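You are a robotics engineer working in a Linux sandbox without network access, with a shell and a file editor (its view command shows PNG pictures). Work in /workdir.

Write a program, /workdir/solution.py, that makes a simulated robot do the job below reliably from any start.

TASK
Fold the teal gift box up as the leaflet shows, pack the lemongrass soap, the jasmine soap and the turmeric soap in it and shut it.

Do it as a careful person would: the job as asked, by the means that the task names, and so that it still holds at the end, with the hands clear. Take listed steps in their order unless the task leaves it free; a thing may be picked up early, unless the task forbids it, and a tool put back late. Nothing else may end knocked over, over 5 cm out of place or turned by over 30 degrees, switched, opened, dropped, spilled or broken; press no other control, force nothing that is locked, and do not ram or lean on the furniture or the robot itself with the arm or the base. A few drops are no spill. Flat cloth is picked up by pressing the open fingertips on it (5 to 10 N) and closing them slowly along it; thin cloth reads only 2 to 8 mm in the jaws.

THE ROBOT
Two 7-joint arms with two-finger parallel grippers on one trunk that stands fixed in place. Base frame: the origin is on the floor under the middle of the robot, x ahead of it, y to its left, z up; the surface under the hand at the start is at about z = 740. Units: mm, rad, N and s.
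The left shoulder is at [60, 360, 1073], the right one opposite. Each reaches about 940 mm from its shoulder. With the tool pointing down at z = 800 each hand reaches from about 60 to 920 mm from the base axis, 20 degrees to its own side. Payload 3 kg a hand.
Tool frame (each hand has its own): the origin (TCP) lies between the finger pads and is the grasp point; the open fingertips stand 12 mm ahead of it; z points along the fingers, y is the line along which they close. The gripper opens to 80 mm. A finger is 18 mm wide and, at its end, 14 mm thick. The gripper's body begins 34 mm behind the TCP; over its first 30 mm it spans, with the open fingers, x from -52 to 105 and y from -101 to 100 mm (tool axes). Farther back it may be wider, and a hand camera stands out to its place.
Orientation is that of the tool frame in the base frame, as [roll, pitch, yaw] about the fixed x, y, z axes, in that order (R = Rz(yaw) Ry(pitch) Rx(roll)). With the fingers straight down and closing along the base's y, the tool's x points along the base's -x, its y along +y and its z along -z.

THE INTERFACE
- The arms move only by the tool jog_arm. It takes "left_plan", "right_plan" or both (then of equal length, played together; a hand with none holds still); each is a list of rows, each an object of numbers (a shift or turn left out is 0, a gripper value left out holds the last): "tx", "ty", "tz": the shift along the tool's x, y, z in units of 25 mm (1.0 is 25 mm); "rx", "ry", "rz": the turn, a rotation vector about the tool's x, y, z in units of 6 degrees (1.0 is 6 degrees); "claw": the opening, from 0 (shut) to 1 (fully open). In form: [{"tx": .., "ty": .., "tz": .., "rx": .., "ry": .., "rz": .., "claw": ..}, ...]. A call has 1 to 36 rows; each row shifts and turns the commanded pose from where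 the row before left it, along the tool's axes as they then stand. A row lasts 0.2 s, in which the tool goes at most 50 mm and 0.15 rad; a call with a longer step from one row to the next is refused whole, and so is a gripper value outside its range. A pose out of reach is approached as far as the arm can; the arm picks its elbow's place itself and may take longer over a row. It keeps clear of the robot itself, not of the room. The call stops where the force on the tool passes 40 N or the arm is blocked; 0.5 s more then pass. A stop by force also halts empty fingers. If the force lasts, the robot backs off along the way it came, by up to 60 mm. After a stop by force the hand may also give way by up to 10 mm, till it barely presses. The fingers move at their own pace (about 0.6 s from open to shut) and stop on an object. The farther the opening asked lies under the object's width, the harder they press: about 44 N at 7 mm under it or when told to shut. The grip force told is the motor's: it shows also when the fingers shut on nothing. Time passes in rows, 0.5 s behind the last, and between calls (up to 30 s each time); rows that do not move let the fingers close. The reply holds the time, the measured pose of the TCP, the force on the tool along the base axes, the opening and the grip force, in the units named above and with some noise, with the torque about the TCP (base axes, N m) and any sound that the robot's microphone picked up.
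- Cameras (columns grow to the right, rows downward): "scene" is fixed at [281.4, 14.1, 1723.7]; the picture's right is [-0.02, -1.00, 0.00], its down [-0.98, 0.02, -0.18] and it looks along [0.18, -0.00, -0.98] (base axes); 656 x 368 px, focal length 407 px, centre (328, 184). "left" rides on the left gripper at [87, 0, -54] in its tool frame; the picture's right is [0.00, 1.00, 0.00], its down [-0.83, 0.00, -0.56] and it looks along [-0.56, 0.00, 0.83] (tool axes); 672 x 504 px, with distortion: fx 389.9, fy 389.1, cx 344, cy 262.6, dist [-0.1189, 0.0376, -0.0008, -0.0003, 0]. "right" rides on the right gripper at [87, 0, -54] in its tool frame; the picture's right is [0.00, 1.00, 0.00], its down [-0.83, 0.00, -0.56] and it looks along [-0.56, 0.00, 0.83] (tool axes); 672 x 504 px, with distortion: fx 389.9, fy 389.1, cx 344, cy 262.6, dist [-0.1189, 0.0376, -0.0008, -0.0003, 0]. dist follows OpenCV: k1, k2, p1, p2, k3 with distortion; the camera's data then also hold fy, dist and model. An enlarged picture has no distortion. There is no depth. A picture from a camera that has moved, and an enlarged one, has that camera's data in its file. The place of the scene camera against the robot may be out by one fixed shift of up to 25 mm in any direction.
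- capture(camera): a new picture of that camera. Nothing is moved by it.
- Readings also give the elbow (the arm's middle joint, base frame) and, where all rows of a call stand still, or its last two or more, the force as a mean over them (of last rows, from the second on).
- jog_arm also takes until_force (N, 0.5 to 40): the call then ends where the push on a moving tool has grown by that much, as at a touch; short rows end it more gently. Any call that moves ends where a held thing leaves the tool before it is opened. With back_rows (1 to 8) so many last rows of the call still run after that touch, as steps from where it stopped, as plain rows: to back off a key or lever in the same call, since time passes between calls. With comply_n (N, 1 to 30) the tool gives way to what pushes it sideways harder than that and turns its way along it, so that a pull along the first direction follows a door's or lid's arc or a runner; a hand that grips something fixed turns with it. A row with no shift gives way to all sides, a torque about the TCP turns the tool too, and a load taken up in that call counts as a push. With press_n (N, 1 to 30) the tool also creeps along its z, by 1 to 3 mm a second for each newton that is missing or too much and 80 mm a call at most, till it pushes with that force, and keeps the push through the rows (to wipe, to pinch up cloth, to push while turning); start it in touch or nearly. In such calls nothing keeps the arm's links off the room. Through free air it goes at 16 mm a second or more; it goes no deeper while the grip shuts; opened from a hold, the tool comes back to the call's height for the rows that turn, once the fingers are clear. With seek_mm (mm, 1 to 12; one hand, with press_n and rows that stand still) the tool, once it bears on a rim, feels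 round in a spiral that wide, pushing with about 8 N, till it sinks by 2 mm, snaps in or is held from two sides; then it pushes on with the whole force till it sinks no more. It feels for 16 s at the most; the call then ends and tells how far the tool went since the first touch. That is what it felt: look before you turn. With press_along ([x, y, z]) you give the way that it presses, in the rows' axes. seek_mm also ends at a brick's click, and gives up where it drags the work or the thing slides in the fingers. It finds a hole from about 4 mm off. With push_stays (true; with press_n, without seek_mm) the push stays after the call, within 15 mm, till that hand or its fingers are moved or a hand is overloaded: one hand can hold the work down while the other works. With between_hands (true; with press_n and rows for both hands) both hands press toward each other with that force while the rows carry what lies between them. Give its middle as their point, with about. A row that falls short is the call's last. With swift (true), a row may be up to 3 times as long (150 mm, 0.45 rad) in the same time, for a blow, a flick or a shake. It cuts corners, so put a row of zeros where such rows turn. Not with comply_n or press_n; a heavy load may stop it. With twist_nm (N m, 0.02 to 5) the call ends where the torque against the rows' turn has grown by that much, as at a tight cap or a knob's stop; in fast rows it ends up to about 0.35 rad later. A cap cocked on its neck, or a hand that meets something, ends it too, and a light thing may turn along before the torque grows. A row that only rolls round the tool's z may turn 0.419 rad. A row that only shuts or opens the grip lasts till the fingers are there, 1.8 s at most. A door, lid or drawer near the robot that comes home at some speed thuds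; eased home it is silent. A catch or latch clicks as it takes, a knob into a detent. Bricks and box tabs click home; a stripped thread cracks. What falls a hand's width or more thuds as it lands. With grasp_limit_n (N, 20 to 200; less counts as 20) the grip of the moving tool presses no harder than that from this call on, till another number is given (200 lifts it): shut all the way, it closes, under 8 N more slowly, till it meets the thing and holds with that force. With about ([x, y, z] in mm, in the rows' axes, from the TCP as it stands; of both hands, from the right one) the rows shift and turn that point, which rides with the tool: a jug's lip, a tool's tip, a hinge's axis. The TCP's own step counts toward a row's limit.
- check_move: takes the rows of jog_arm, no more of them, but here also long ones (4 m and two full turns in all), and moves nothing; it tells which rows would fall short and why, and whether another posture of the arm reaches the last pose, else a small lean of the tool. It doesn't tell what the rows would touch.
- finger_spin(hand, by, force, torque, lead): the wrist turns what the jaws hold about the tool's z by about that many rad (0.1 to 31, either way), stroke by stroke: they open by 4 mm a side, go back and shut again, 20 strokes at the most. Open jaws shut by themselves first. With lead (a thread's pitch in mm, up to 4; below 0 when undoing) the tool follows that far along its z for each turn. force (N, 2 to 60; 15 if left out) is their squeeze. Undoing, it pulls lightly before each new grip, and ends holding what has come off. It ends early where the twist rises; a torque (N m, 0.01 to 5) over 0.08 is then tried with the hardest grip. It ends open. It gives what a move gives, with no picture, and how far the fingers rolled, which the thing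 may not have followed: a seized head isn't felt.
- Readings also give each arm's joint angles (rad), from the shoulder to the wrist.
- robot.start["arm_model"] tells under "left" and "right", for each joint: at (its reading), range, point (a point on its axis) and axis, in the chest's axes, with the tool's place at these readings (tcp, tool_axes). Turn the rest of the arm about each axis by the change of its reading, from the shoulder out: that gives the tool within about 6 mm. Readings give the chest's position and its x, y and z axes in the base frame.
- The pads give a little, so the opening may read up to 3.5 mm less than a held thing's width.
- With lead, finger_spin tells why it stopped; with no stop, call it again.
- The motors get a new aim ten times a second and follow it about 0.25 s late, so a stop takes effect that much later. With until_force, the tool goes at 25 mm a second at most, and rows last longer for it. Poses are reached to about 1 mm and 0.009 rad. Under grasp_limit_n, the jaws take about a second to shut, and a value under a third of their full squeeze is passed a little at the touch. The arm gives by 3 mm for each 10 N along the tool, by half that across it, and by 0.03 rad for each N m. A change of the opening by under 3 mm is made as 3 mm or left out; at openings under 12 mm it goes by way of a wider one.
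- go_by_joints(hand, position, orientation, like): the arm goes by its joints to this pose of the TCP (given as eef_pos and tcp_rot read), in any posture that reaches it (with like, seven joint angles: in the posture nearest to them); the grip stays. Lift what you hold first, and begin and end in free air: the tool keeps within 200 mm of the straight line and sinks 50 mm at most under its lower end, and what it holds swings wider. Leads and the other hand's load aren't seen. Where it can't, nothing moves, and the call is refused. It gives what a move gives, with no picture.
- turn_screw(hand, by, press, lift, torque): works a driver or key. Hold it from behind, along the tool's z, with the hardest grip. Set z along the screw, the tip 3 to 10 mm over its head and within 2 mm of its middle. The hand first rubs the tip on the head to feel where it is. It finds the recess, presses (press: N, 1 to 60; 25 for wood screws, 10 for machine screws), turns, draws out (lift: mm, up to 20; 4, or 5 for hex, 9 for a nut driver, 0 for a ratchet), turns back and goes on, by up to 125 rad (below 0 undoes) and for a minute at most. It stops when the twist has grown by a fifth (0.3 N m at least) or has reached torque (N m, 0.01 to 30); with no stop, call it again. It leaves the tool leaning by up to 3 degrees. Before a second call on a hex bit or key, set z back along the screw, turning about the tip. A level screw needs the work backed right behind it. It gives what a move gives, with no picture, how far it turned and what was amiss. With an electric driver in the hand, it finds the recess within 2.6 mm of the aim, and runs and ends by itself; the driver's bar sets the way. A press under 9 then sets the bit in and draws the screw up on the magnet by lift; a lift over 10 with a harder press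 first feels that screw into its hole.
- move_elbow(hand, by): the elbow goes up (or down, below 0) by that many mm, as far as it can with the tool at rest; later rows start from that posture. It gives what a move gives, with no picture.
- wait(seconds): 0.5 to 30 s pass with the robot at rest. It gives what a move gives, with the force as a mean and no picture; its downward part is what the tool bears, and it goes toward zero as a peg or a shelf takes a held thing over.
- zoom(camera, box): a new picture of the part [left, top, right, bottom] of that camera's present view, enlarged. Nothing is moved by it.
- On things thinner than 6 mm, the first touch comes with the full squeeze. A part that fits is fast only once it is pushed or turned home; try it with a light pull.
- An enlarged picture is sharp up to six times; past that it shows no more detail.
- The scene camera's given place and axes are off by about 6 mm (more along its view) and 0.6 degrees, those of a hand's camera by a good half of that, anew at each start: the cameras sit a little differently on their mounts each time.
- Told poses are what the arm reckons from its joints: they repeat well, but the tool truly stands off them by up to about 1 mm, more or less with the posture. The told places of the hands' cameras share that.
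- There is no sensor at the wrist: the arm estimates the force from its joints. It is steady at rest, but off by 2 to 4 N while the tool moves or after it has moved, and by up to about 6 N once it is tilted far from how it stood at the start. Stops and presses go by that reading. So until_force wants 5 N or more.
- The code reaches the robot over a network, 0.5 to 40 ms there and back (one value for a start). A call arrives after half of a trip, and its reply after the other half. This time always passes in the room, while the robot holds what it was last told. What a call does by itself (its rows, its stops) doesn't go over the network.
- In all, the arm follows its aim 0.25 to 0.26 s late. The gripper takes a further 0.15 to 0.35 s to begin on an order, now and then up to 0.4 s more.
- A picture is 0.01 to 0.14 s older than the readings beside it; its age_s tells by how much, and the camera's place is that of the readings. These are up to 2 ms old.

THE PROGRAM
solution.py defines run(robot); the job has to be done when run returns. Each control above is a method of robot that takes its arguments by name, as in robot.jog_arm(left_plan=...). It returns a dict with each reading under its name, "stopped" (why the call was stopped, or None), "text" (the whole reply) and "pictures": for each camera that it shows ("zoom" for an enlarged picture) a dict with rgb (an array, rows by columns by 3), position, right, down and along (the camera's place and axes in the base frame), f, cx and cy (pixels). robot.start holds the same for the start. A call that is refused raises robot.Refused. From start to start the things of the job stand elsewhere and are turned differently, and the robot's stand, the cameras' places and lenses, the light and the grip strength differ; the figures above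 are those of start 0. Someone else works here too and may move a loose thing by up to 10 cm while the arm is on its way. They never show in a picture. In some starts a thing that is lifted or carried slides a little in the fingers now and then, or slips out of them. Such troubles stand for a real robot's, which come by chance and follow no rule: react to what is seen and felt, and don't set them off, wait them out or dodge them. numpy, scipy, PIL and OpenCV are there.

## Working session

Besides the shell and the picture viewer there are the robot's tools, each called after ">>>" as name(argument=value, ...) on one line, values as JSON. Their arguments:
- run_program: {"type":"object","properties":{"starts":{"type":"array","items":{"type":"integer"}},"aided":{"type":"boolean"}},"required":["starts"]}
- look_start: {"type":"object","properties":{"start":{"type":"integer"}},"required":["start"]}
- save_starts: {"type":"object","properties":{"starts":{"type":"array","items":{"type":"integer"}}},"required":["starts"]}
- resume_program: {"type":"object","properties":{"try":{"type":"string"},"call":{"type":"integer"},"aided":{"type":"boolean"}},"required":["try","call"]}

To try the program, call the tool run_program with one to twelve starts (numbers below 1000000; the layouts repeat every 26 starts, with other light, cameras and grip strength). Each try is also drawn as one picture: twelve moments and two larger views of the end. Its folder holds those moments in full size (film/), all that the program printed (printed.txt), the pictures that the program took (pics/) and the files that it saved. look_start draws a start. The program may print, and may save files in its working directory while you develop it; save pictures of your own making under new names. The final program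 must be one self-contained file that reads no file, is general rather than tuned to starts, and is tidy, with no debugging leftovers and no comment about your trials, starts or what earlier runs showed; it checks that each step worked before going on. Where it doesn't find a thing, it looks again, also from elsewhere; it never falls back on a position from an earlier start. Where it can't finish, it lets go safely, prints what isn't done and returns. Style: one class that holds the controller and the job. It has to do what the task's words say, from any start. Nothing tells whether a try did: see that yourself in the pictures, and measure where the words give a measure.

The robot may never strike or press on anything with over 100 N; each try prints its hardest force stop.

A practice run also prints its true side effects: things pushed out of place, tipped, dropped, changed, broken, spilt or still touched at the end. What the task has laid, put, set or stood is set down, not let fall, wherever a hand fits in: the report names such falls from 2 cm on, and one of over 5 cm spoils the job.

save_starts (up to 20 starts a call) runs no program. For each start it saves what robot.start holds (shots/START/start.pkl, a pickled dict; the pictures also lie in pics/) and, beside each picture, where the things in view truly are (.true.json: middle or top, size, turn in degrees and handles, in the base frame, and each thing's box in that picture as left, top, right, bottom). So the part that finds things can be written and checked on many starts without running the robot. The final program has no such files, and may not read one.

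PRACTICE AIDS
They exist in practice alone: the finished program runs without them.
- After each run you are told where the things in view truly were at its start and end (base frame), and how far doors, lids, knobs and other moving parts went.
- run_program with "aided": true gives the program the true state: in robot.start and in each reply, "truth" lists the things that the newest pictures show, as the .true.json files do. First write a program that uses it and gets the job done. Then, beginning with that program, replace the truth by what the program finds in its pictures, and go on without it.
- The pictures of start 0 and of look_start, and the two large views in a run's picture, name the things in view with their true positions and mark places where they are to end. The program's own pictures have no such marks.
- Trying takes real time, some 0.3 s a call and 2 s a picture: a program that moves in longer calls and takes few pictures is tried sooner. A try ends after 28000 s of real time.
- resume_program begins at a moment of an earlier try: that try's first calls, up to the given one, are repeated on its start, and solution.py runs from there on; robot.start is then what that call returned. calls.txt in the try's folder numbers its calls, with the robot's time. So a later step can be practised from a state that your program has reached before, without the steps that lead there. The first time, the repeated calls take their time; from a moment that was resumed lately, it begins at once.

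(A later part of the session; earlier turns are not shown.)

```bash
cd /workdir; for k in 0 5 10; do echo "--- $k"; sed -n '/=== 7/,$p' runs/063_start$k/log.txt | grep -v "approach\|stand_back" | cut -c1-250; done
```

```text
--- 0
=== 7 lock the front wall (call 197)
   fit [200, 201] True [(179, 203), (128, 142)] [437.8 0.4 -0.8] err[0.3 -0.3 0.0] RFE87/85
202 420s land:229<hold:883 L[99.4 27.6 3.7]a89 F[-3 3 19] w80/0 s51y427 err[0.2 -0.3 0.1] 
205 427s land:229<lift_edge:898 R[-167.2 -57.6 0.6]a-91 F[1 -2 3] w0/34 s56y445 err[0.1 -0.3 0.1] 
206 429s lift_edge:901<fold_front:975 R[-160.2 -57.1 0.9]a-91 F[-6 -3 3] w0/34 s56y447 err[-0.2 -0.3 0.1] 
207 434s lift_edge:909<fold_front:975 R[-123.3 -58.0 67.0]a-91 F[-6 -4 7] w0/34 s55y478 err[-1.9 0.2 -0.2] FW36 WT18 IW14
208 438s fold_front:976<lock_front:1039 R[-183.9 -57.4 7.4]a-91 F[2 -0 0] w30/0 s54y435 err[-1.9 0.2 -0.2] FW13 WT4 IW0
209 442s fold_front:978<lock_front:1039 R[-122.7 -57.1 63.5]a-91 F[-4 1 4] w30/0 s54y470 err[-1.9 0.2 -0.2] FW52 WT16 IW11
210 445s fold_front:979<lock_front:1039 R[-66.4 -57.3 57.9]a-91 F[2 -2 9] w30/1 s54y472 err[-2.0 0.2 -0.1] RS88 RFE90 FW91 WT43 IW12
211 450s fold_front:980<lock_front:1039 R[-49.3 -57.0 10.0]a-91 F[4 -0 6] w30/1 s55y460 err[-2.0 0.2 -0.1] RS90 WT98 IW52 LS90
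212 452s fold_front:981<lock_front:1039 R[-49.4 -57.0 6.3]a-91 F[4 -0 5] w30/1 s55y459 err[-2.0 0.2 -0.1] IW54
213 454s fold_front:983<lock_front:1039 R[-51.6 -57.0 7.4]a-91 F[3 0 2] w24/1 s54y457 err[0.2 0.1 -0.0] FW88 WT88 IW70 !! ['stopped in row 5 (right hand): the held thing left the tool; the commanded pose is now the measured one'] STOP stopped in row 
214 455s fold_front:983<lock_front:1039 R[-51.8 -57.6 4.3]a-91 F[2 1 3] w24/2 s55y458 err[0.2 0.5 -0.1] WT90
215 456s fold_front:983<lock_front:1039 R[-54.6 -57.3 4.1]a-91 F[2 -1 1] w19/3 s55y457 err[0.1 0.8 0.3] WT72 IW95 LS89 !! ['stopped in row 4 (right hand): the held thing left the tool; the commanded pose is now the measured one'] STOP stopped in row 
216 457s fold_front:983<lock_front:1039 R[-54.2 -58.1 4.6]a-91 F[2 -1 0] w18/2 s55y458 err[-0.4 1.0 -0.1] WT75 IW93
217 459s fold_front:983<lock_front:1039 R[-56.7 -58.0 4.3]a-91 F[2 -1 1] w13/0 s55y457 err[-0.7 1.0 0.3] FW89 WT70 IW105
218 460s fold_front:983<lock_front:1039 R[-58.0 -57.8 4.4]a-91 F[2 -1 1] w9/44 s54y457 err[-0.6 0.6 0.1] IW110
219 463s fold_front:987<lock_front:1039 R[-58.0 -57.8 4.4]a-91 F[1 -4 9] w9/44 s54y457 err[-0.6 0.6 0.1] 
220 464s fold_front:987<lock_front:1039 R[-58.0 -57.8 4.3]a-91 F[1 -5 18] w9/44 s54y457 err[-0.6 0.6 0.1] 
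221 466s fold_front:987<lock_front:1039 R[-58.0 -57.7 4.3]a-91 F[1 -6 23] w9/44 s54y457 err[-0.6 0.2 0.0] 
222 468s fold_front:987<lock_front:1039 R[-57.9 -57.6 4.2]a-91 F[0 -8 29] w9/44 s54y456 err[-0.7 0.1 -0.0] IW108
223 472s fold_front:990<lock_front:1039 R[-58.3 -58.1 60.1]a-91 F[0 -1 1] w20/0 s54y471 err[2.3 2.1 -0.4] RFE86 FW52 WT55 IW64
   fit [227, 228] False [(223, 241), (112, 263)] [437.8 0.4 -0.8] err[1.9 2.1 -0.3] RFE87/86
   read front wall 3 true 51.8
   read wall top 81 true 55.2
   read inner wall 93 true 63.9
   fit [227, 228] True [(222, 261), (227, 281)] [436.1 -2.6 -0.4] err[0.3 -0.8 0.2] FW-0/52 WT87/55 IW95/64
   fit [231, 232] True [(148, 180), (149, 186)] [436.2 -2.7 -0.4] err[0.4 -0.9 0.1] LBE83/85 FW2/52 WT85/55 IW94/64
233 489s land:229<hold:883 L[100.4 28.3 3.6]a89 F[-4 4 21] w80/0 s51y425 err[0.4 -1.1 0.2] 
--- 5
=== 7 lock the front wall (call 225)
   fit [228, 229] True [(155, 166), (106, 111)] [398.5 -0.6 0.3] err[0.1 0.2 0.0] LFE95/86 RFE89/85
230 508s land:229<hold:883 L[100.0 27.6 3.6]a90 F[-4 5 19] w80/0 s50y430 err[0.1 0.2 0.0] 
233 515s land:229<lift_edge:898 R[-168.9 -57.8 0.6]a-89 F[-1 -0 -1] w0/28 s49y412 err[0.1 0.6 -0.0] 
234 517s lift_edge:901<fold_front:975 R[-160.6 -58.0 1.3]a-89 F[-4 0 -1] w0/29 s49y415 err[-0.1 0.7 -0.1] 
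235 522s lift_edge:909<fold_front:975 R[-125.2 -58.0 67.3]a-89 F[-7 -3 5] w0/29 s48y453 err[-1.1 0.8 -0.1] IW12 WT14 FW39
236 527s fold_front:976<lock_front:1039 R[-184.2 -57.9 7.4]a-89 F[1 0 -2] w30/0 s47y400 err[-1.1 0.8 -0.1] IW0 WT-0 FW14
237 531s fold_front:978<lock_front:1039 R[-124.2 -57.7 64.1]a-89 F[-3 2 3] w30/0 s45y442 err[-1.7 1.0 -0.2] IW10 WT12 FW55
238 534s fold_front:979<lock_front:1039 R[-66.9 -57.7 57.9]a-89 F[2 0 7] w30/1 s46y450 err[-1.6 1.0 -0.2] RFE90 RS87 IW12 WT43 FW90
239 538s fold_front:980<lock_front:1039 R[-49.3 -57.7 11.4]a-89 F[3 2 2] w30/1 s47y435 err[-1.6 1.0 -0.2] LS90 RS90 IW49 WT98
240 540s fold_front:981<lock_front:1039 R[-49.5 -57.8 7.2]a-89 F[3 -0 3] w30/0 s47y433 err[-1.5 1.1 -0.3] IW52
241 542s fold_front:983<lock_front:1039 R[-50.2 -58.0 6.8]a-90 F[2 1 -0] w25/3 s47y434 err[-1.1 1.2 0.1] IW58 FW89 !! ['stopped in row 5 (right hand): the held thing left the tool; the commanded pose is now the measured one'] STOP stopped in row 5 (r
242 543s fold_front:983<lock_front:1039 R[-50.7 -58.0 6.3]a-90 F[2 0 3] w25/2 s48y434 err[-0.9 1.3 0.1] 
243 545s fold_front:983<lock_front:1039 R[-54.2 -57.5 7.2]a-90 F[0 0 0] w20/11 s47y433 err[-0.1 1.2 0.1] LS89 IW78 WT85 !! ['stopped in row 5 (right hand): the force on the tool passed its limit at 40 N (the readings are from after the stop); the com
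244 549s let_go:302<lock_front:1039 L[100.7 27.5 180.7]a90 F[-1 1 1] w80/0 s49y463 err[-0.2 1.2 0.3] LFE89
245 554s let_go:302<lock_front:1039 R[-53.0 -57.9 180.1]a-90 F[0 0 -2] w29/3 s48y497 err[12.2 22.7 3.7] t34 IW63 WT82 FW86
   LET GO
   fit [249, 250, 252, 253] False [(2, 581), (12, 498)] [398.5 -0.6 0.3] err[-42.8 85.5 24.1] LFE95/89 RFE89/89
   read front wall 117 true 85.8
   read wall top 0 true 80.1
   read inner wall 0 true 43.7
   fit [249, 250, 252, 253] False [(4, 481), (1, 425)] [398.5 -0.6 0.3] err[-42.8 85.5 24.1] LFE95/89 FW117/86 WT0/80 IW0/44
   fit [249, 250, 252, 253] True [(342, 447), (317, 411)] [404.6 -95.4 -23.9] err[1.0 1.2 -0.2] LS90/87 LFE95/89 FW3/86 WT1/80 IW0/44
   read front wall 93 true 85.8
   read wall top 0 true 80.1
   read inner wall 0 true 43.7
   fit [249, 250, 252, 253] True [(337, 344), (371, 423)] [404.5 -95.6 -23.8] err[1.0 1.0 -0.0] LS91/87 LFE95/89 FW90/86 WT3/80 IW3/44
   soap lemongrass [249, 250, 252, 253] True [281.3 259.4 30.0] err[1.3 0.4 -1.0] z12
   soap jasmine [249, 250, 252, 253] True [513.9 263.5 61.5] err[-0.1 0.5 0.5] z12
   soap turmeric [249, 250, 252, 253] True [491.6 -297.6 -19.1] err[1.6 0.4 -0.1] z12
254 576s set_elbow:265<grasp:709 L[14.1 329.1 400.3]a90 F[-1 1 1] w80/0 s0y338 R[175.1 -36.8 399.6]a-90 F[0 0 -0] w80/0 s-0y337 err[1.0 1.0 -0.0] 
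   soap turmeric [257] True [490.8 -298.8 160.6] err[0.8 -0.8 -0.4] z12
258 582s grasp:721<park:750 R[160.8 -150.8 38.0]a-19 F[-0 2 -2] w80/0 s-2y317 err[1.0 0.8 -0.0] 
259 584s grasp:722<park:750 R[160.9 -151.3 5.7]a-19 F[-0 1 -1] w80/0 s-2y313 err[1.0 0.8 -0.0] 
260 586s grasp:723<park:750 R[160.9 -151.3 5.8]a-19 F[0 1 -1] w44/29 s-2y313 err[1.0 0.8 -0.0] 
261 588s carry:730<park:764 R[140.6 -204.3 38.4]a-19 F[1 1 -1] w44/29 s-2y338 err[0.9 0.8 0.1] WT56
262 591s lower:735<put:741 R[140.6 -205.0 5.8]a-19 F[-1 -1 -2] w44/29 s-1y333 err[0.9 0.8 0.1] 
263 592s put:743<park:765 R[140.6 -205.2 4.8]a-19 F[0 -1 -1] w80/0 s-1y334 err[0.9 0.8 0.1] 
264 595s rise:212<put:745 R[140.9 -205.1 49.6]a-19 F[0 -0 0] w80/0 s-2y339 err[0.9 0.8 0.1] 
265 596s rise:212<put:746 R[140.1 -205.2 130.1]a-19 F[2 0 0] w80/0 s1y363 err[0.9 0.8 0.1] 
266 600s set_elbow:265<slide_box:817 L[13.6 328.7 400.4]a90 F[-0 1 1] w80/0 s48y487 R[140.4 -205.0 129.8]a-19 F[1 0 -1] w80/0 s1y363 err[0.9 0.8 0.1] 
267 603s set_elbow:265<slide_box:817 L[13.8 329.3 400.1]a90 F[1 1 0] w80/0 s48y487 R[141.0 -204.6 130.1]a-19 F[-1 -1 -0] w80/0 s48y601 err[0.9 0.8 0.1] 
268 606s slide_box:818<arrange:847 L[-25.4 56.7 170.0]a90 F[-2 0 1] w80/0 s50y433 R[24.2 -56.6 169.9]a-90 F[0 -0 0] w80/0 s34y512 err[0.9 0.9 0.1] LFE86
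   fit [269, 270] True [(126, 136), (110, 146)] [404.4 -96.8 -23.4] err[1.4 -0.2 0.5] LFE95/86 RBE88/85 RFE89/85 FW90/50 WT8/56 IW8/44
271 608s slide_box:820<arrange:847 L[-25.7 56.9 50.4]a90 F[-2 1 1] w0/26 s50y399 R[25.0 -56.7 50.0]a-90 F[-1 0 -2] w0/29 s26y448 err[1.4 -0.2 0.5] 
272 612s land:229<slide_box:822 L[-24.7 56.7 4.0]a90 F[-2 3 13] w0/26 s50y385 err[1.8 -0.6 0.3] IW50 WT66 FW44
273 616s land:229<slide_box:822 R[24.7 -56.8 3.9]a-90 F[-3 -2 11] w0/29 s30y456 err[1.7 -0.4 0.4] 
274 618s slide_box:823<arrange:847 L[-57.6 44.5 3.9]a90 F[5 0 10] w0/26 s48y380 R[-8.0 -70.8 3.8]a-90 F[4 -3 11] w0/29 s30y461 err[33.8 13.0 0.5] FW39
275 620s slide_box:824<arrange:847 L[-59.8 43.4 89.9]a90 F[-1 1 1] w0/26 s48y409 R[-10.1 -71.4 89.5]a-90 F[0 -0 -2] w0/28 s32y490 err[35.5 13.1 0.1] IW44 WT56 FW42
   fit [278, 279] True [(204, 215), (251, 267)] [368.0 -94.7 -23.8] err[1.1 0.4 0.0] RS91/88 LFE94/86 RBE88/85 RFE89/85 FW87/42 WT6/56 IW7/44
280 632s set_elbow:265<slide_box:817 L[46.5 342.8 400.3]a90 F[-2 0 2] w80/0 s50y491 R[209.2 -23.0 399.5]a-90 F[1 -1 -1] w80/0 s48y487 err[1.1 0.4 0.0] 
281 634s slide_box:818<arrange:847 L[-26.0 55.9 170.1]a90 F[-1 2 1] w80/0 s52y441 R[24.9 -56.8 170.4]a-90 F[-0 -0 -1] w80/0 s60y607 err[1.3 0.5 -0.2] 
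   fit [282, 283] True [(120, 134), (97, 133)] [366.9 -95.7 -23.2] err[0.7 -0.8 0.3] LFE94/86 RFE89/85 FW87/42 WT9/56 IW10/44
284 637s slide_box:820<arrange:847 L[-26.0 57.1 49.7]a90 F[-2 2 2] w0/29 s50y402 R[24.7 -57.1 49.9]a-90 F[1 1 -1] w0/29 s56y576 err[0.7 -0.8 0.3] 
285 641s land:229<slide_box:822 L[-25.4 57.2 3.9]a90 F[-3 3 12] w0/29 s50y385 err[3.0 -1.1 0.4] IW51 WT66 FW37
286 645s land:229<slide_box:822 R[24.2 -56.3 3.9]a-90 F[-2 -1 11] w0/29 s57y567 err[2.8 -1.2 0.5] 
287 650s slide_box:823<arrange:847 L[-71.2 179.8 3.9]a90 F[-3 -1 15] w0/29 s45y476 R[-21.2 65.3 3.6]a-90 F[-3 -10 11] w0/29 s62y474 err[46.2 -119.2 0.9] FW31
288 652s slide_box:824<arrange:847 L[-72.3 181.1 89.1]a90 F[-0 -0 1] w0/29 s44y501 R[-22.2 66.5 89.0]a-90 F[0 1 -1] w0/28 s62y496 err[47.0 -121.0 0.7] IW44 WT56 FW41
   fit [291, 292] True [(196, 209), (201, 228)] [374.2 33.8 -23.9] err[1.1 0.5 0.0] RS91/88 LFE94/86 RFE89/85 FW82/41 WT7/56 IW9/44
293 660s slide_box:818<arrange:847 L[-13.5 60.4 169.2]a77 F[-2 0 2] w80/0 s51y536 R[10.7 -61.4 168.7]a-103 F[-1 -0 0] w80/0 s60y513 err[1.1 0.3 0.0] 
   fit [294, 295] True [(142, 150), (96, 119)] [372.7 34.4 -23.8] err[-0.5 0.3 0.1] LFE94/86 RFE89/85 FW83/41 WT8/56 IW10/44
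296 662s slide_box:820<arrange:847 L[-12.5 61.1 49.2]a77 F[-1 -0 0] w0/29 s49y500 R[10.9 -60.9 49.9]a-103 F[-0 -0 -2] w0/29 s60y481 err[-0.5 0.3 0.1] 
297 666s land:229<slide_box:822 L[-12.3 60.5 4.0]a77 F[-3 4 16] w0/29 s48y484 err[-0.5 0.3 0.1] IW50 WT64 FW34
298 670s land:229<slide_box:822 R[10.8 -60.9 3.7]a-103 F[-1 -1 9] w0/29 s60y468 err[-0.5 0.3 0.1] 
299 674s slide_box:823<arrange:847 L[-27.0 14.9 3.6]a104 F[6 11 16] w0/29 s47y452 R[48.5 -88.2 3.7]a-76 F[-5 -7 11] w0/29 s59y497 err[-0.3 36.5 -20.1] WT66 FW32
300 676s slide_box:824<arrange:847 L[-28.8 10.6 88.9]a104 F[-1 -0 1] w0/29 s46y479 R[48.6 -87.7 89.9]a-76 F[0 -0 -1] w0/29 s59y519 err[1.3 37.0 -21.2] IW44 WT56 FW41
   fit [303, 304] True [(186, 193), (215, 221)] [371.3 -2.2 -2.6] err[1.5 0.3 0.1] LFE94/86 RFE89/85 FW81/41 WT7/56 IW9/44
305 684s slide_box:818<arrange:847 L[-3.6 62.1 169.6]a89 F[0 0 1] w80/0 s57y530 R[-0.0 -61.3 169.9]a-92 F[0 1 -2] w80/0 s57y535 err[1.6 0.4 0.0] 
   fit [306, 307] True [(152, 159), (108, 160)] [369.4 -3.3 -2.4] err[-0.3 -0.8 0.3] LFE94/86 RFE88/85 FW79/41 WT7/56 IW9/44
308 686s slide_box:820<arrange:847 L[-3.2 61.7 49.1]a89 F[-1 1 2] w0/29 s54y492 R[-0.3 -61.7 49.2]a-92 F[-0 0 -1] w0/29 s55y499 err[-0.3 -0.8 0.3] 
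309 690s land:229<slide_box:822 L[-3.1 62.0 3.7]a89 F[-2 3 15] w0/28 s54y477 err[-0.2 -0.7 0.2] IW49 WT62 FW35
310 694s land:229<slide_box:822 R[-0.2 -61.7 3.7]a-92 F[0 -2 10] w0/29 s55y486 err[-0.3 -0.6 0.2] 
311 696s slide_box:823<arrange:847 L[23.1 66.5 4.0]a91 F[-8 3 16] w0/29 s54y481 R[33.5 -57.8 3.7]a-89 F[-5 -7 11] w0/29 s55y483 err[-28.4 -3.3 -2.7] 
312 698s slide_box:824<arrange:847 L[25.2 67.2 88.8]a91 F[-1 1 0] w0/29 s54y505 R[34.3 -56.4 89.5]a-89 F[-0 0 -1] w0/28 s56y506 err[-29.2 -3.5 -2.6] IW44 WT56 FW41
   fit [315, 316] True [(195, 212), (218, 231)] [399.5 1.3 0.2] err[0.8 0.9 -0.0] LFE94/86 RFE88/85 FW78/41 WT7/56 IW9/44
   fit [320, 321] True [(152, 166), (134, 155)] [399.5 0.8 0.2] err[0.9 0.3 0.0] LFE94/86 FW78/41 WT9/56 IW11/44
   read front wall 78 true 40.9
   read wall top 9 true 56.2
   read inner wall 9 true 43.9
   fit [320, 321] True [(153, 165), (134, 153)] [399.5 0.9 0.2] err[0.8 0.4 0.0] LFE94/86 FW77/41 WT10/56 IW10/44
   fit [324, 325] True [(116, 125), (95, 105)] [399.5 0.3 0.4] err[0.9 -0.2 0.2] LFE94/86 RFE83/85 FW77/41 WT11/56 IW11/44
326 719s land:229<hold:883 L[99.5 27.1 3.6]a90 F[-5 6 22] w80/0 s58y454 err[0.9 -0.2 0.2] 
--- 10
=== 7 lock the front wall (call 218)
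   fit [221, 222] True [(168, 189), (118, 126)] [430.4 0.2 -0.6] err[0.8 -0.6 0.1] RFE85/85
223 491s land:229<hold:883 L[100.1 26.4 4.1]a90 F[-4 4 18] w80/0 s67y465 err[0.8 -0.5 0.0] 
226 497s land:229<lift_edge:898 R[-168.7 -57.1 0.5]a-91 F[-0 -2 2] w0/16 s64y468 err[0.8 -0.3 0.0] 
227 499s lift_edge:901<fold_front:975 R[-161.2 -57.2 0.5]a-90 F[-6 -2 -1] w0/16 s64y470 err[0.8 -0.1 -0.1] 
228 504s lift_edge:909<fold_front:975 R[-125.3 -56.9 67.4]a-90 F[-8 -4 6] w0/17 s64y497 err[-0.7 -0.1 -0.1] FW39 WT14 IW12
229 509s fold_front:976<lock_front:1039 R[-184.5 -57.5 7.7]a-90 F[1 -0 1] w30/0 s63y459 err[-0.7 -0.1 -0.1] FW14 WT0 IW0
230 513s fold_front:978<lock_front:1039 R[-124.1 -56.5 63.8]a-91 F[-3 -3 3] w29/0 s62y491 err[-0.7 -0.1 -0.1] FW56 WT11 IW10
231 516s fold_front:979<lock_front:1039 R[-67.2 -57.0 58.1]a-91 F[1 -1 9] w30/1 s62y493 err[-0.6 -0.2 -0.1] FW91 WT43 IW12 RFE90 RS88
232 521s fold_front:980<lock_front:1039 R[-49.3 -56.6 10.5]a-91 F[3 0 4] w31/2 s62y481 err[-0.6 -0.2 -0.1] WT98 IW49 RS90
233 522s fold_front:981<lock_front:1039 R[-49.3 -57.3 7.3]a-91 F[2 -1 4] w31/1 s62y480 err[-0.6 -0.2 -0.1] IW52
234 524s fold_front:983<lock_front:1039 R[-51.3 -57.0 6.6]a-91 F[5 -1 2] w25/5 s62y479 err[0.7 -0.1 0.2] IW57
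235 526s fold_front:983<lock_front:1039 R[-52.6 -57.2 6.9]a-91 F[4 0 2] w23/17 s62y479 err[0.7 -0.1 0.2] FW88 WT95 IW62
236 527s fold_front:983<lock_front:1039 R[-55.8 -56.8 7.0]a-91 F[5 2 3] w20/18 s62y479 err[1.7 -0.2 0.6] WT84 IW79
237 529s fold_front:983<lock_front:1039 R[-56.4 -56.9 6.7]a-91 F[8 1 2] w19/16 s62y479 err[1.7 -0.2 0.6] WT82 IW83
238 531s fold_front:987<lock_front:1039 R[-56.6 -56.9 6.7]a-91 F[5 -3 12] w18/15 s62y479 err[1.7 -0.2 0.6] IW85
239 533s fold_front:987<lock_front:1039 R[-57.9 -56.7 6.6]a-91 F[2 -5 22] w15/18 s62y479 err[1.7 -0.2 0.6] FW90 WT72 IW98
240 534s fold_front:987<lock_front:1039 R[-58.3 -56.8 5.5]a-91 F[3 -4 23] w14/16 s62y479 err[1.7 -0.2 0.6] IW100
241 536s fold_front:987<lock_front:1039 R[-58.5 -56.8 5.3]a-91 F[2 -6 30] w14/16 s62y478 err[1.7 -0.2 0.6] 
242 540s fold_front:990<lock_front:1039 R[-60.7 -57.1 61.0]a-91 F[-0 -1 -0] w20/0 s63y495 err[1.7 0.0 0.5] WT70 IW104
   fit [245, 246] False [(191, 217), (100, 253)] [430.4 0.2 -0.6] err[1.6 -0.1 0.6] RFE85/86
   read front wall 0 true 89.3
   read wall top 87 true 55.5
   read inner wall 99 true 61.1
   fit [245, 246] True [(188, 235), (224, 282)] [429.8 -0.1 -0.8] err[1.0 -0.4 0.4] FW-4/89 WT86/56 IW98/61
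   fit [249, 250] True [(140, 175), (145, 172)] [430.0 -0.9 -0.9] err[1.3 -1.2 0.3] FW-2/89 WT85/56 IW98/61
251 556s land:229<hold:883 L[99.0 26.1 4.1]a89 F[-2 4 16] w80/0 s67y463 err[1.3 -1.2 0.3] 
```

```bash
cd /workdir && grep -B4 -A1 "STOP" runs/063_start0/log.txt | cut -c1-300 | head -24; echo; grep -B3 -m1 "STOP" runs/063_start5/log.txt | cut -c1-330; grep "slide_box:83[0-9]" runs/063_start5/log.txt | grep -v "land\|\]a90 F.*w80" | cut -c1-200 | awk 'NR%3==2'
```

```text
33 50s approach:217<grasp:710 R[29.1 -271.2 130.9]a-96 F[1 -1 1] w80/0 s-1y319 err[-0.4 0.2 -0.1] 
34 52s approach:222<grasp:710 R[29.2 -270.7 100.3]a-96 F[1 -0 1] w80/0 s-4y291 err[-0.4 0.3 -0.1] 
   soap turmeric [35] True [471.8 -196.7 84.8] err[0.8 -0.7 0.8] z12
36 54s grasp:721<park:750 R[29.1 -270.6 38.2]a-95 F[1 -1 2] w80/0 s-6y252 err[-0.4 0.3 -0.1] 
37 55s grasp:722<park:750 R[29.5 -270.4 23.4]a-95 F[2 0 1] w80/0 s-6y247 err[-0.4 0.3 -0.1]  !! ["stopped in row 6 (right hand): the force on the tool changed by as much as was asked; the commanded pose now lies on the row's line, as far along as the tool got"] STOP stopped in row 6 (right hand): th
38 56s let_go:302<settle:867 L[169.8 107.3 400.2]a90 F[0 -0 2] w80/0 s-0y337 err[-0.4 0.3 -0.1] 
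--
   soap turmeric [49] True [542.5 -164.5 81.6] err[0.5 -0.5 1.6] z12
50 72s grasp:721<park:750 R[103.2 -249.9 36.4]a-98 F[2 -0 1] w80/0 s-8y237 err[-0.6 0.0 -0.1] 
51 74s grasp:722<park:750 R[103.1 -250.1 5.0]a-98 F[0 -0 1] w80/0 s-8y226 err[-0.6 0.0 -0.1] 
52 77s grasp:723<park:750 R[103.1 -250.1 4.8]a-98 F[-0 -1 3] w44/28 s-8y226 err[-0.6 0.0 -0.1] 
53 78s carry:730<park:764 R[100.5 -250.2 36.2]a-98 F[-0 -1 1] w38/0 s-8y236 err[-0.6 0.0 -0.1]  !! ['stopped in row 5 (right hand): the held thing left the tool; the commanded pose is now the measured one'] STOP stopped in row 5 (right hand): the held thing left the tool; the commanded pose is now t
54 79s let_go:302<settle:867 L[171.3 107.9 400.3]a90 F[-0 -0 2] w80/0 s-0y336 err[-0.6 0.0 -0.1] 
--
209 442s fold_front:978<lock_front:1039 R[-122.7 -57.1 63.5]a-91 F[-4 1 4] w30/0 s54y470 err[-1.9 0.2 -0.2] FW52 WT16 IW11
210 445s fold_front:979<lock_front:1039 R[-66.4 -57.3 57.9]a-91 F[2 -2 9] w30/1 s54y472 err[-2.0 0.2 -0.1] RS88 RFE90 FW91 WT43 IW12
211 450s fold_front:980<lock_front:1039 R[-49.3 -57.0 10.0]a-91 F[4 -0 6] w30/1 s55y460 err[-2.0 0.2 -0.1] RS90 WT98 IW52 LS90
212 452s fold_front:981<lock_front:1039 R[-49.4 -57.0 6.3]a-91 F[4 -0 5] w30/1 s55y459 err[-2.0 0.2 -0.1] IW54
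213 454s fold_front:983<lock_front:1039 R[-51.6 -57.0 7.4]a-91 F[3 0 2] w24/1 s54y457 err[0.2 0.1 -0.0] FW88 WT88 IW70 !! ['stopped in row 5 (right hand): the held thing left the tool; the commanded pose is now the measured one'] STOP stopped in row 5 (right hand): the held thing left the tool; the 
214 455s fold_front:983<lock_front:1039 R[-51.8 -57.6 4.3]a-91 F[2 1 3] w24/2 s55y458 err[0.2 0.5 -0.1] WT90
215 456s fold_front:983<lock_front:1039 R[-54.6 -57.3 4.1]a-91 F[2 -1 1] w19/3 s55y457 err[0.1 0.8 0.3] WT72 IW95 LS89 !! ['stopped in row 4 (right hand): the held thing left the tool; the commanded pose is now the measured one'] STOP stopped in row 4 (right hand): the held thing left the tool; the 
216 457s fold_front:983<lock_front:1039 R[-54.2 -58.1 4.6]a-91 F[2 -1 0] w18/2 s55y458 err[-0.4 1.0 -0.1] WT75 IW93

62 107s slide_box:820<arrange:847 L[-12.4 -58.6 50.5]a57 F[-0 1 2] w0/26 s58y494 R[109.4 58.8 49.7]a-123 F[-2 0 -1] w0/26 s38y441 err[-0.4 -0.6 0.1] 
63 111s land:229<slide_box:822 L[-12.9 -58.4 4.0]a57 F[-1 4 9] w0/26 s58y484 err[-0.5 -0.6 0.1] 
64 115s land:229<slide_box:822 R[109.9 58.7 3.8]a-123 F[-0 -3 10] w0/26 s38y426 err[-0.5 -0.6 0.1] 
65 118s slide_box:823<arrange:847 L[29.8 -81.4 5.1]a92 F[-0 1 1] w0/26 s53y497 R[69.1 83.6 5.0]a-88 F[-1 1 1] w10/0 s44y457 err[9.2 18.7 -26.9]  !! ['stopped in row 13 (right hand): the force on the tool passed its limit at 40 N (the readings are from after the stop); the commanded pose is now the measured one'] STOP stopped in 
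```

```bash
cd /workdir && for k in 0 5 10; do echo $k; grep -h "fold_ear:95[12]" runs/063_start$k/log.txt | grep -o "[LR]\[[^]]*\]a[-0-9]* F\[[^]]*\] w[0-9]/[0-9]*" | head -4;  grep -h -o "w[46][48]/[0-9]*" runs/063_start$k/log.txt | sort | uniq -c | tr '\n' ' '; echo; done; sed -n 262,300p tools/dev.py; grep -h -i "pinch\|click" runs/05*_start12/printed.txt runs/04*_start12/printed.txt | cut -c1-250 | head -20
```

```text
0
L[25.8 75.3 21.4]a33 F[3 3 2] w2/45
L[25.6 75.3 21.4]a33 F[3 3 2] w2/44
L[-25.8 73.5 22.3]a145 F[2 2 3] w2/44
L[-26.0 73.4 22.3]a145 F[1 2 3] w2/44
      3 w44/26       1 w44/28 
5
L[24.8 75.0 21.8]a34 F[3 3 1] w2/36
L[24.7 75.0 21.8]a34 F[2 3 1] w2/37
L[-25.9 74.0 22.6]a147 F[1 -0 5] w2/37
L[-26.0 74.1 22.6]a147 F[1 -0 5] w2/37
      6 w44/29 
10
L[25.1 73.9 21.8]a34 F[1 -0 -1] w2/21
L[25.2 73.9 21.8]a34 F[1 -0 -1] w2/21
L[-26.0 73.7 21.4]a146 F[-4 2 -0] w2/21
L[-25.9 73.7 21.4]a146 F[-4 2 -0] w2/21
      3 w44/21       3 w68/21 
def front(s,h,V,R):
    pt=lambda u,z,st=6,w=0,claw=None: P((u-13.5-w/2,V,z),R,st,claw)
    s.travel(h,pt(-153,10)[0],R,claw=0)
    z0=s.land(h,pt(-153,0)[0][:2],R,0,1.2)
    def arc(a,r,below,w=0): return pt(-61.5-r*cd(a)-1.5*sd(a),max(z0+.3,z0+1.5+r*sd(a)-1.5*cd(a)-below),w=w)
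    s.mv(h,[pt(-152,z0+.3),pt(-144,z0+.3,2),{}]+[arc(a,82.5-a/15,-.3) for a in [*np.arange(2,20,2),*np.arange(20,57,3)]]+[{}]); s.show('lift z0=%.1f'%z0,hands=(h,))
    W=30
    s.mv(h,[arc(a,min(92,79+(56-a)*.7),6) for a in np.arange(52,9,-6)]+[pt(-154,z0+7,w=W,claw=W),{},{}]); s.show('off',hands=())
    s.mv(h,[arc(a,82.5-a/15,11,W) for a in np.arange(16,69,4)]+[{}]); s.show('68',hands=(h,))
    def on(f,c,r=23.5):
        p=np.array([-61.5,1.5])+39*dd(f)+7*dd(f+.58*c)+r*dd(f+c)+1.5*dd(f+c-90); return pt(p[0],p[1],w=W)
    s.mv(h,[on(*x) for x in ((62,25),(70,28),(77,33),(83,42),(86,55),(86,66),(86,76))]+[{}]); s.show('over',hands=(h,))
    return pt,on,W
Dev.front=front
def drag(s,h,du):
    R=ori(-90); s.travel(h,(-57.5,0,26),R,z=80,claw=34); s.mv(h,[{'claw':0},{}]); s.show('drag grip',hands=(h,))
    s.mv(h,[P((-57.5+du,0,26),R,12),{},{'claw':30},P((-57.5+du,0,80),R,20)]); s.show('dragged',hands=(h,)); s.refix()
Dev.drag=drag
def flat_fold(s,h,H,n,L,R,final,secs,grab=27,T=13.5,K=()):
    H=np.array(H,float); n=np.array(n,float)
    pt=lambda a,z,st=6: P((*(H+n*(a+T)),z),R,st)
    sh=lambda t:s.show(t,hands=(h,),parts=K)
    s.travel(h,pt(L+6,10)[0],R,claw=0)
    z0=s.land(h,H+n*(L+6+T),R,0,1.2)
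    s.mv(h,[pt(L-3.5,z0-1.5,2),{}]); sh('touch z0=%.1f'%z0)
    e=(s.tip(h)[:2]-H)@n-T-L; H=H+n*e; off=s.tip(h,True)-s.tip(h); on=off[:2]@n; print('     edge',round(e,1),'off',off.round(1))
    def arc(a): return pt(L*cd(a)+1.5*sd(a)+on*(1-a/120),z0+off[2]*(1-a/120)+L*sd(a)+1.5*(1-cd(a))-a/15)
    s.mv(h,[arc(a) for a in np.arange(4,41,4)]+[{}]); sh('lift')
    s.mv(h,[pt(L+5,s.tip(h)[2]-4),pt(L+5,z0+1.5),{}]); sh('off')
    def arc2(a):
        if a<=90: return pt(L*cd(a)+1.5*sd(a)-2.5*cd(a)**2,max(z0+1.5,1.5+L*sd(a)-1.5*cd(a)-(L-grab)))
        return pt(grab*cd(a)+1.5*sd(a),1.5+grab*sd(a)-1.5*cd(a))
    s.mv(h,[arc2(a) for a in np.arange(15,final,6)]+[arc2(final),{},{}])
    if secs: s.wait(secs)
    sh('over %d'%final)
    s.mv(h,[arc2(a) for a in np.arange(final,90,-12)]+[pt(16,grab+2,8),pt(20,60,15)]); sh('rest')
Dev.flat_fold=flat_fold
def e2(a): return np.array([cd(a),sd(a)])
def lidpt(b,l,s=113,out=1.5): return np.array([61.5,1.5])+39*e2(b)+s*e2(b+l)+out*e2(b+l-90)
```

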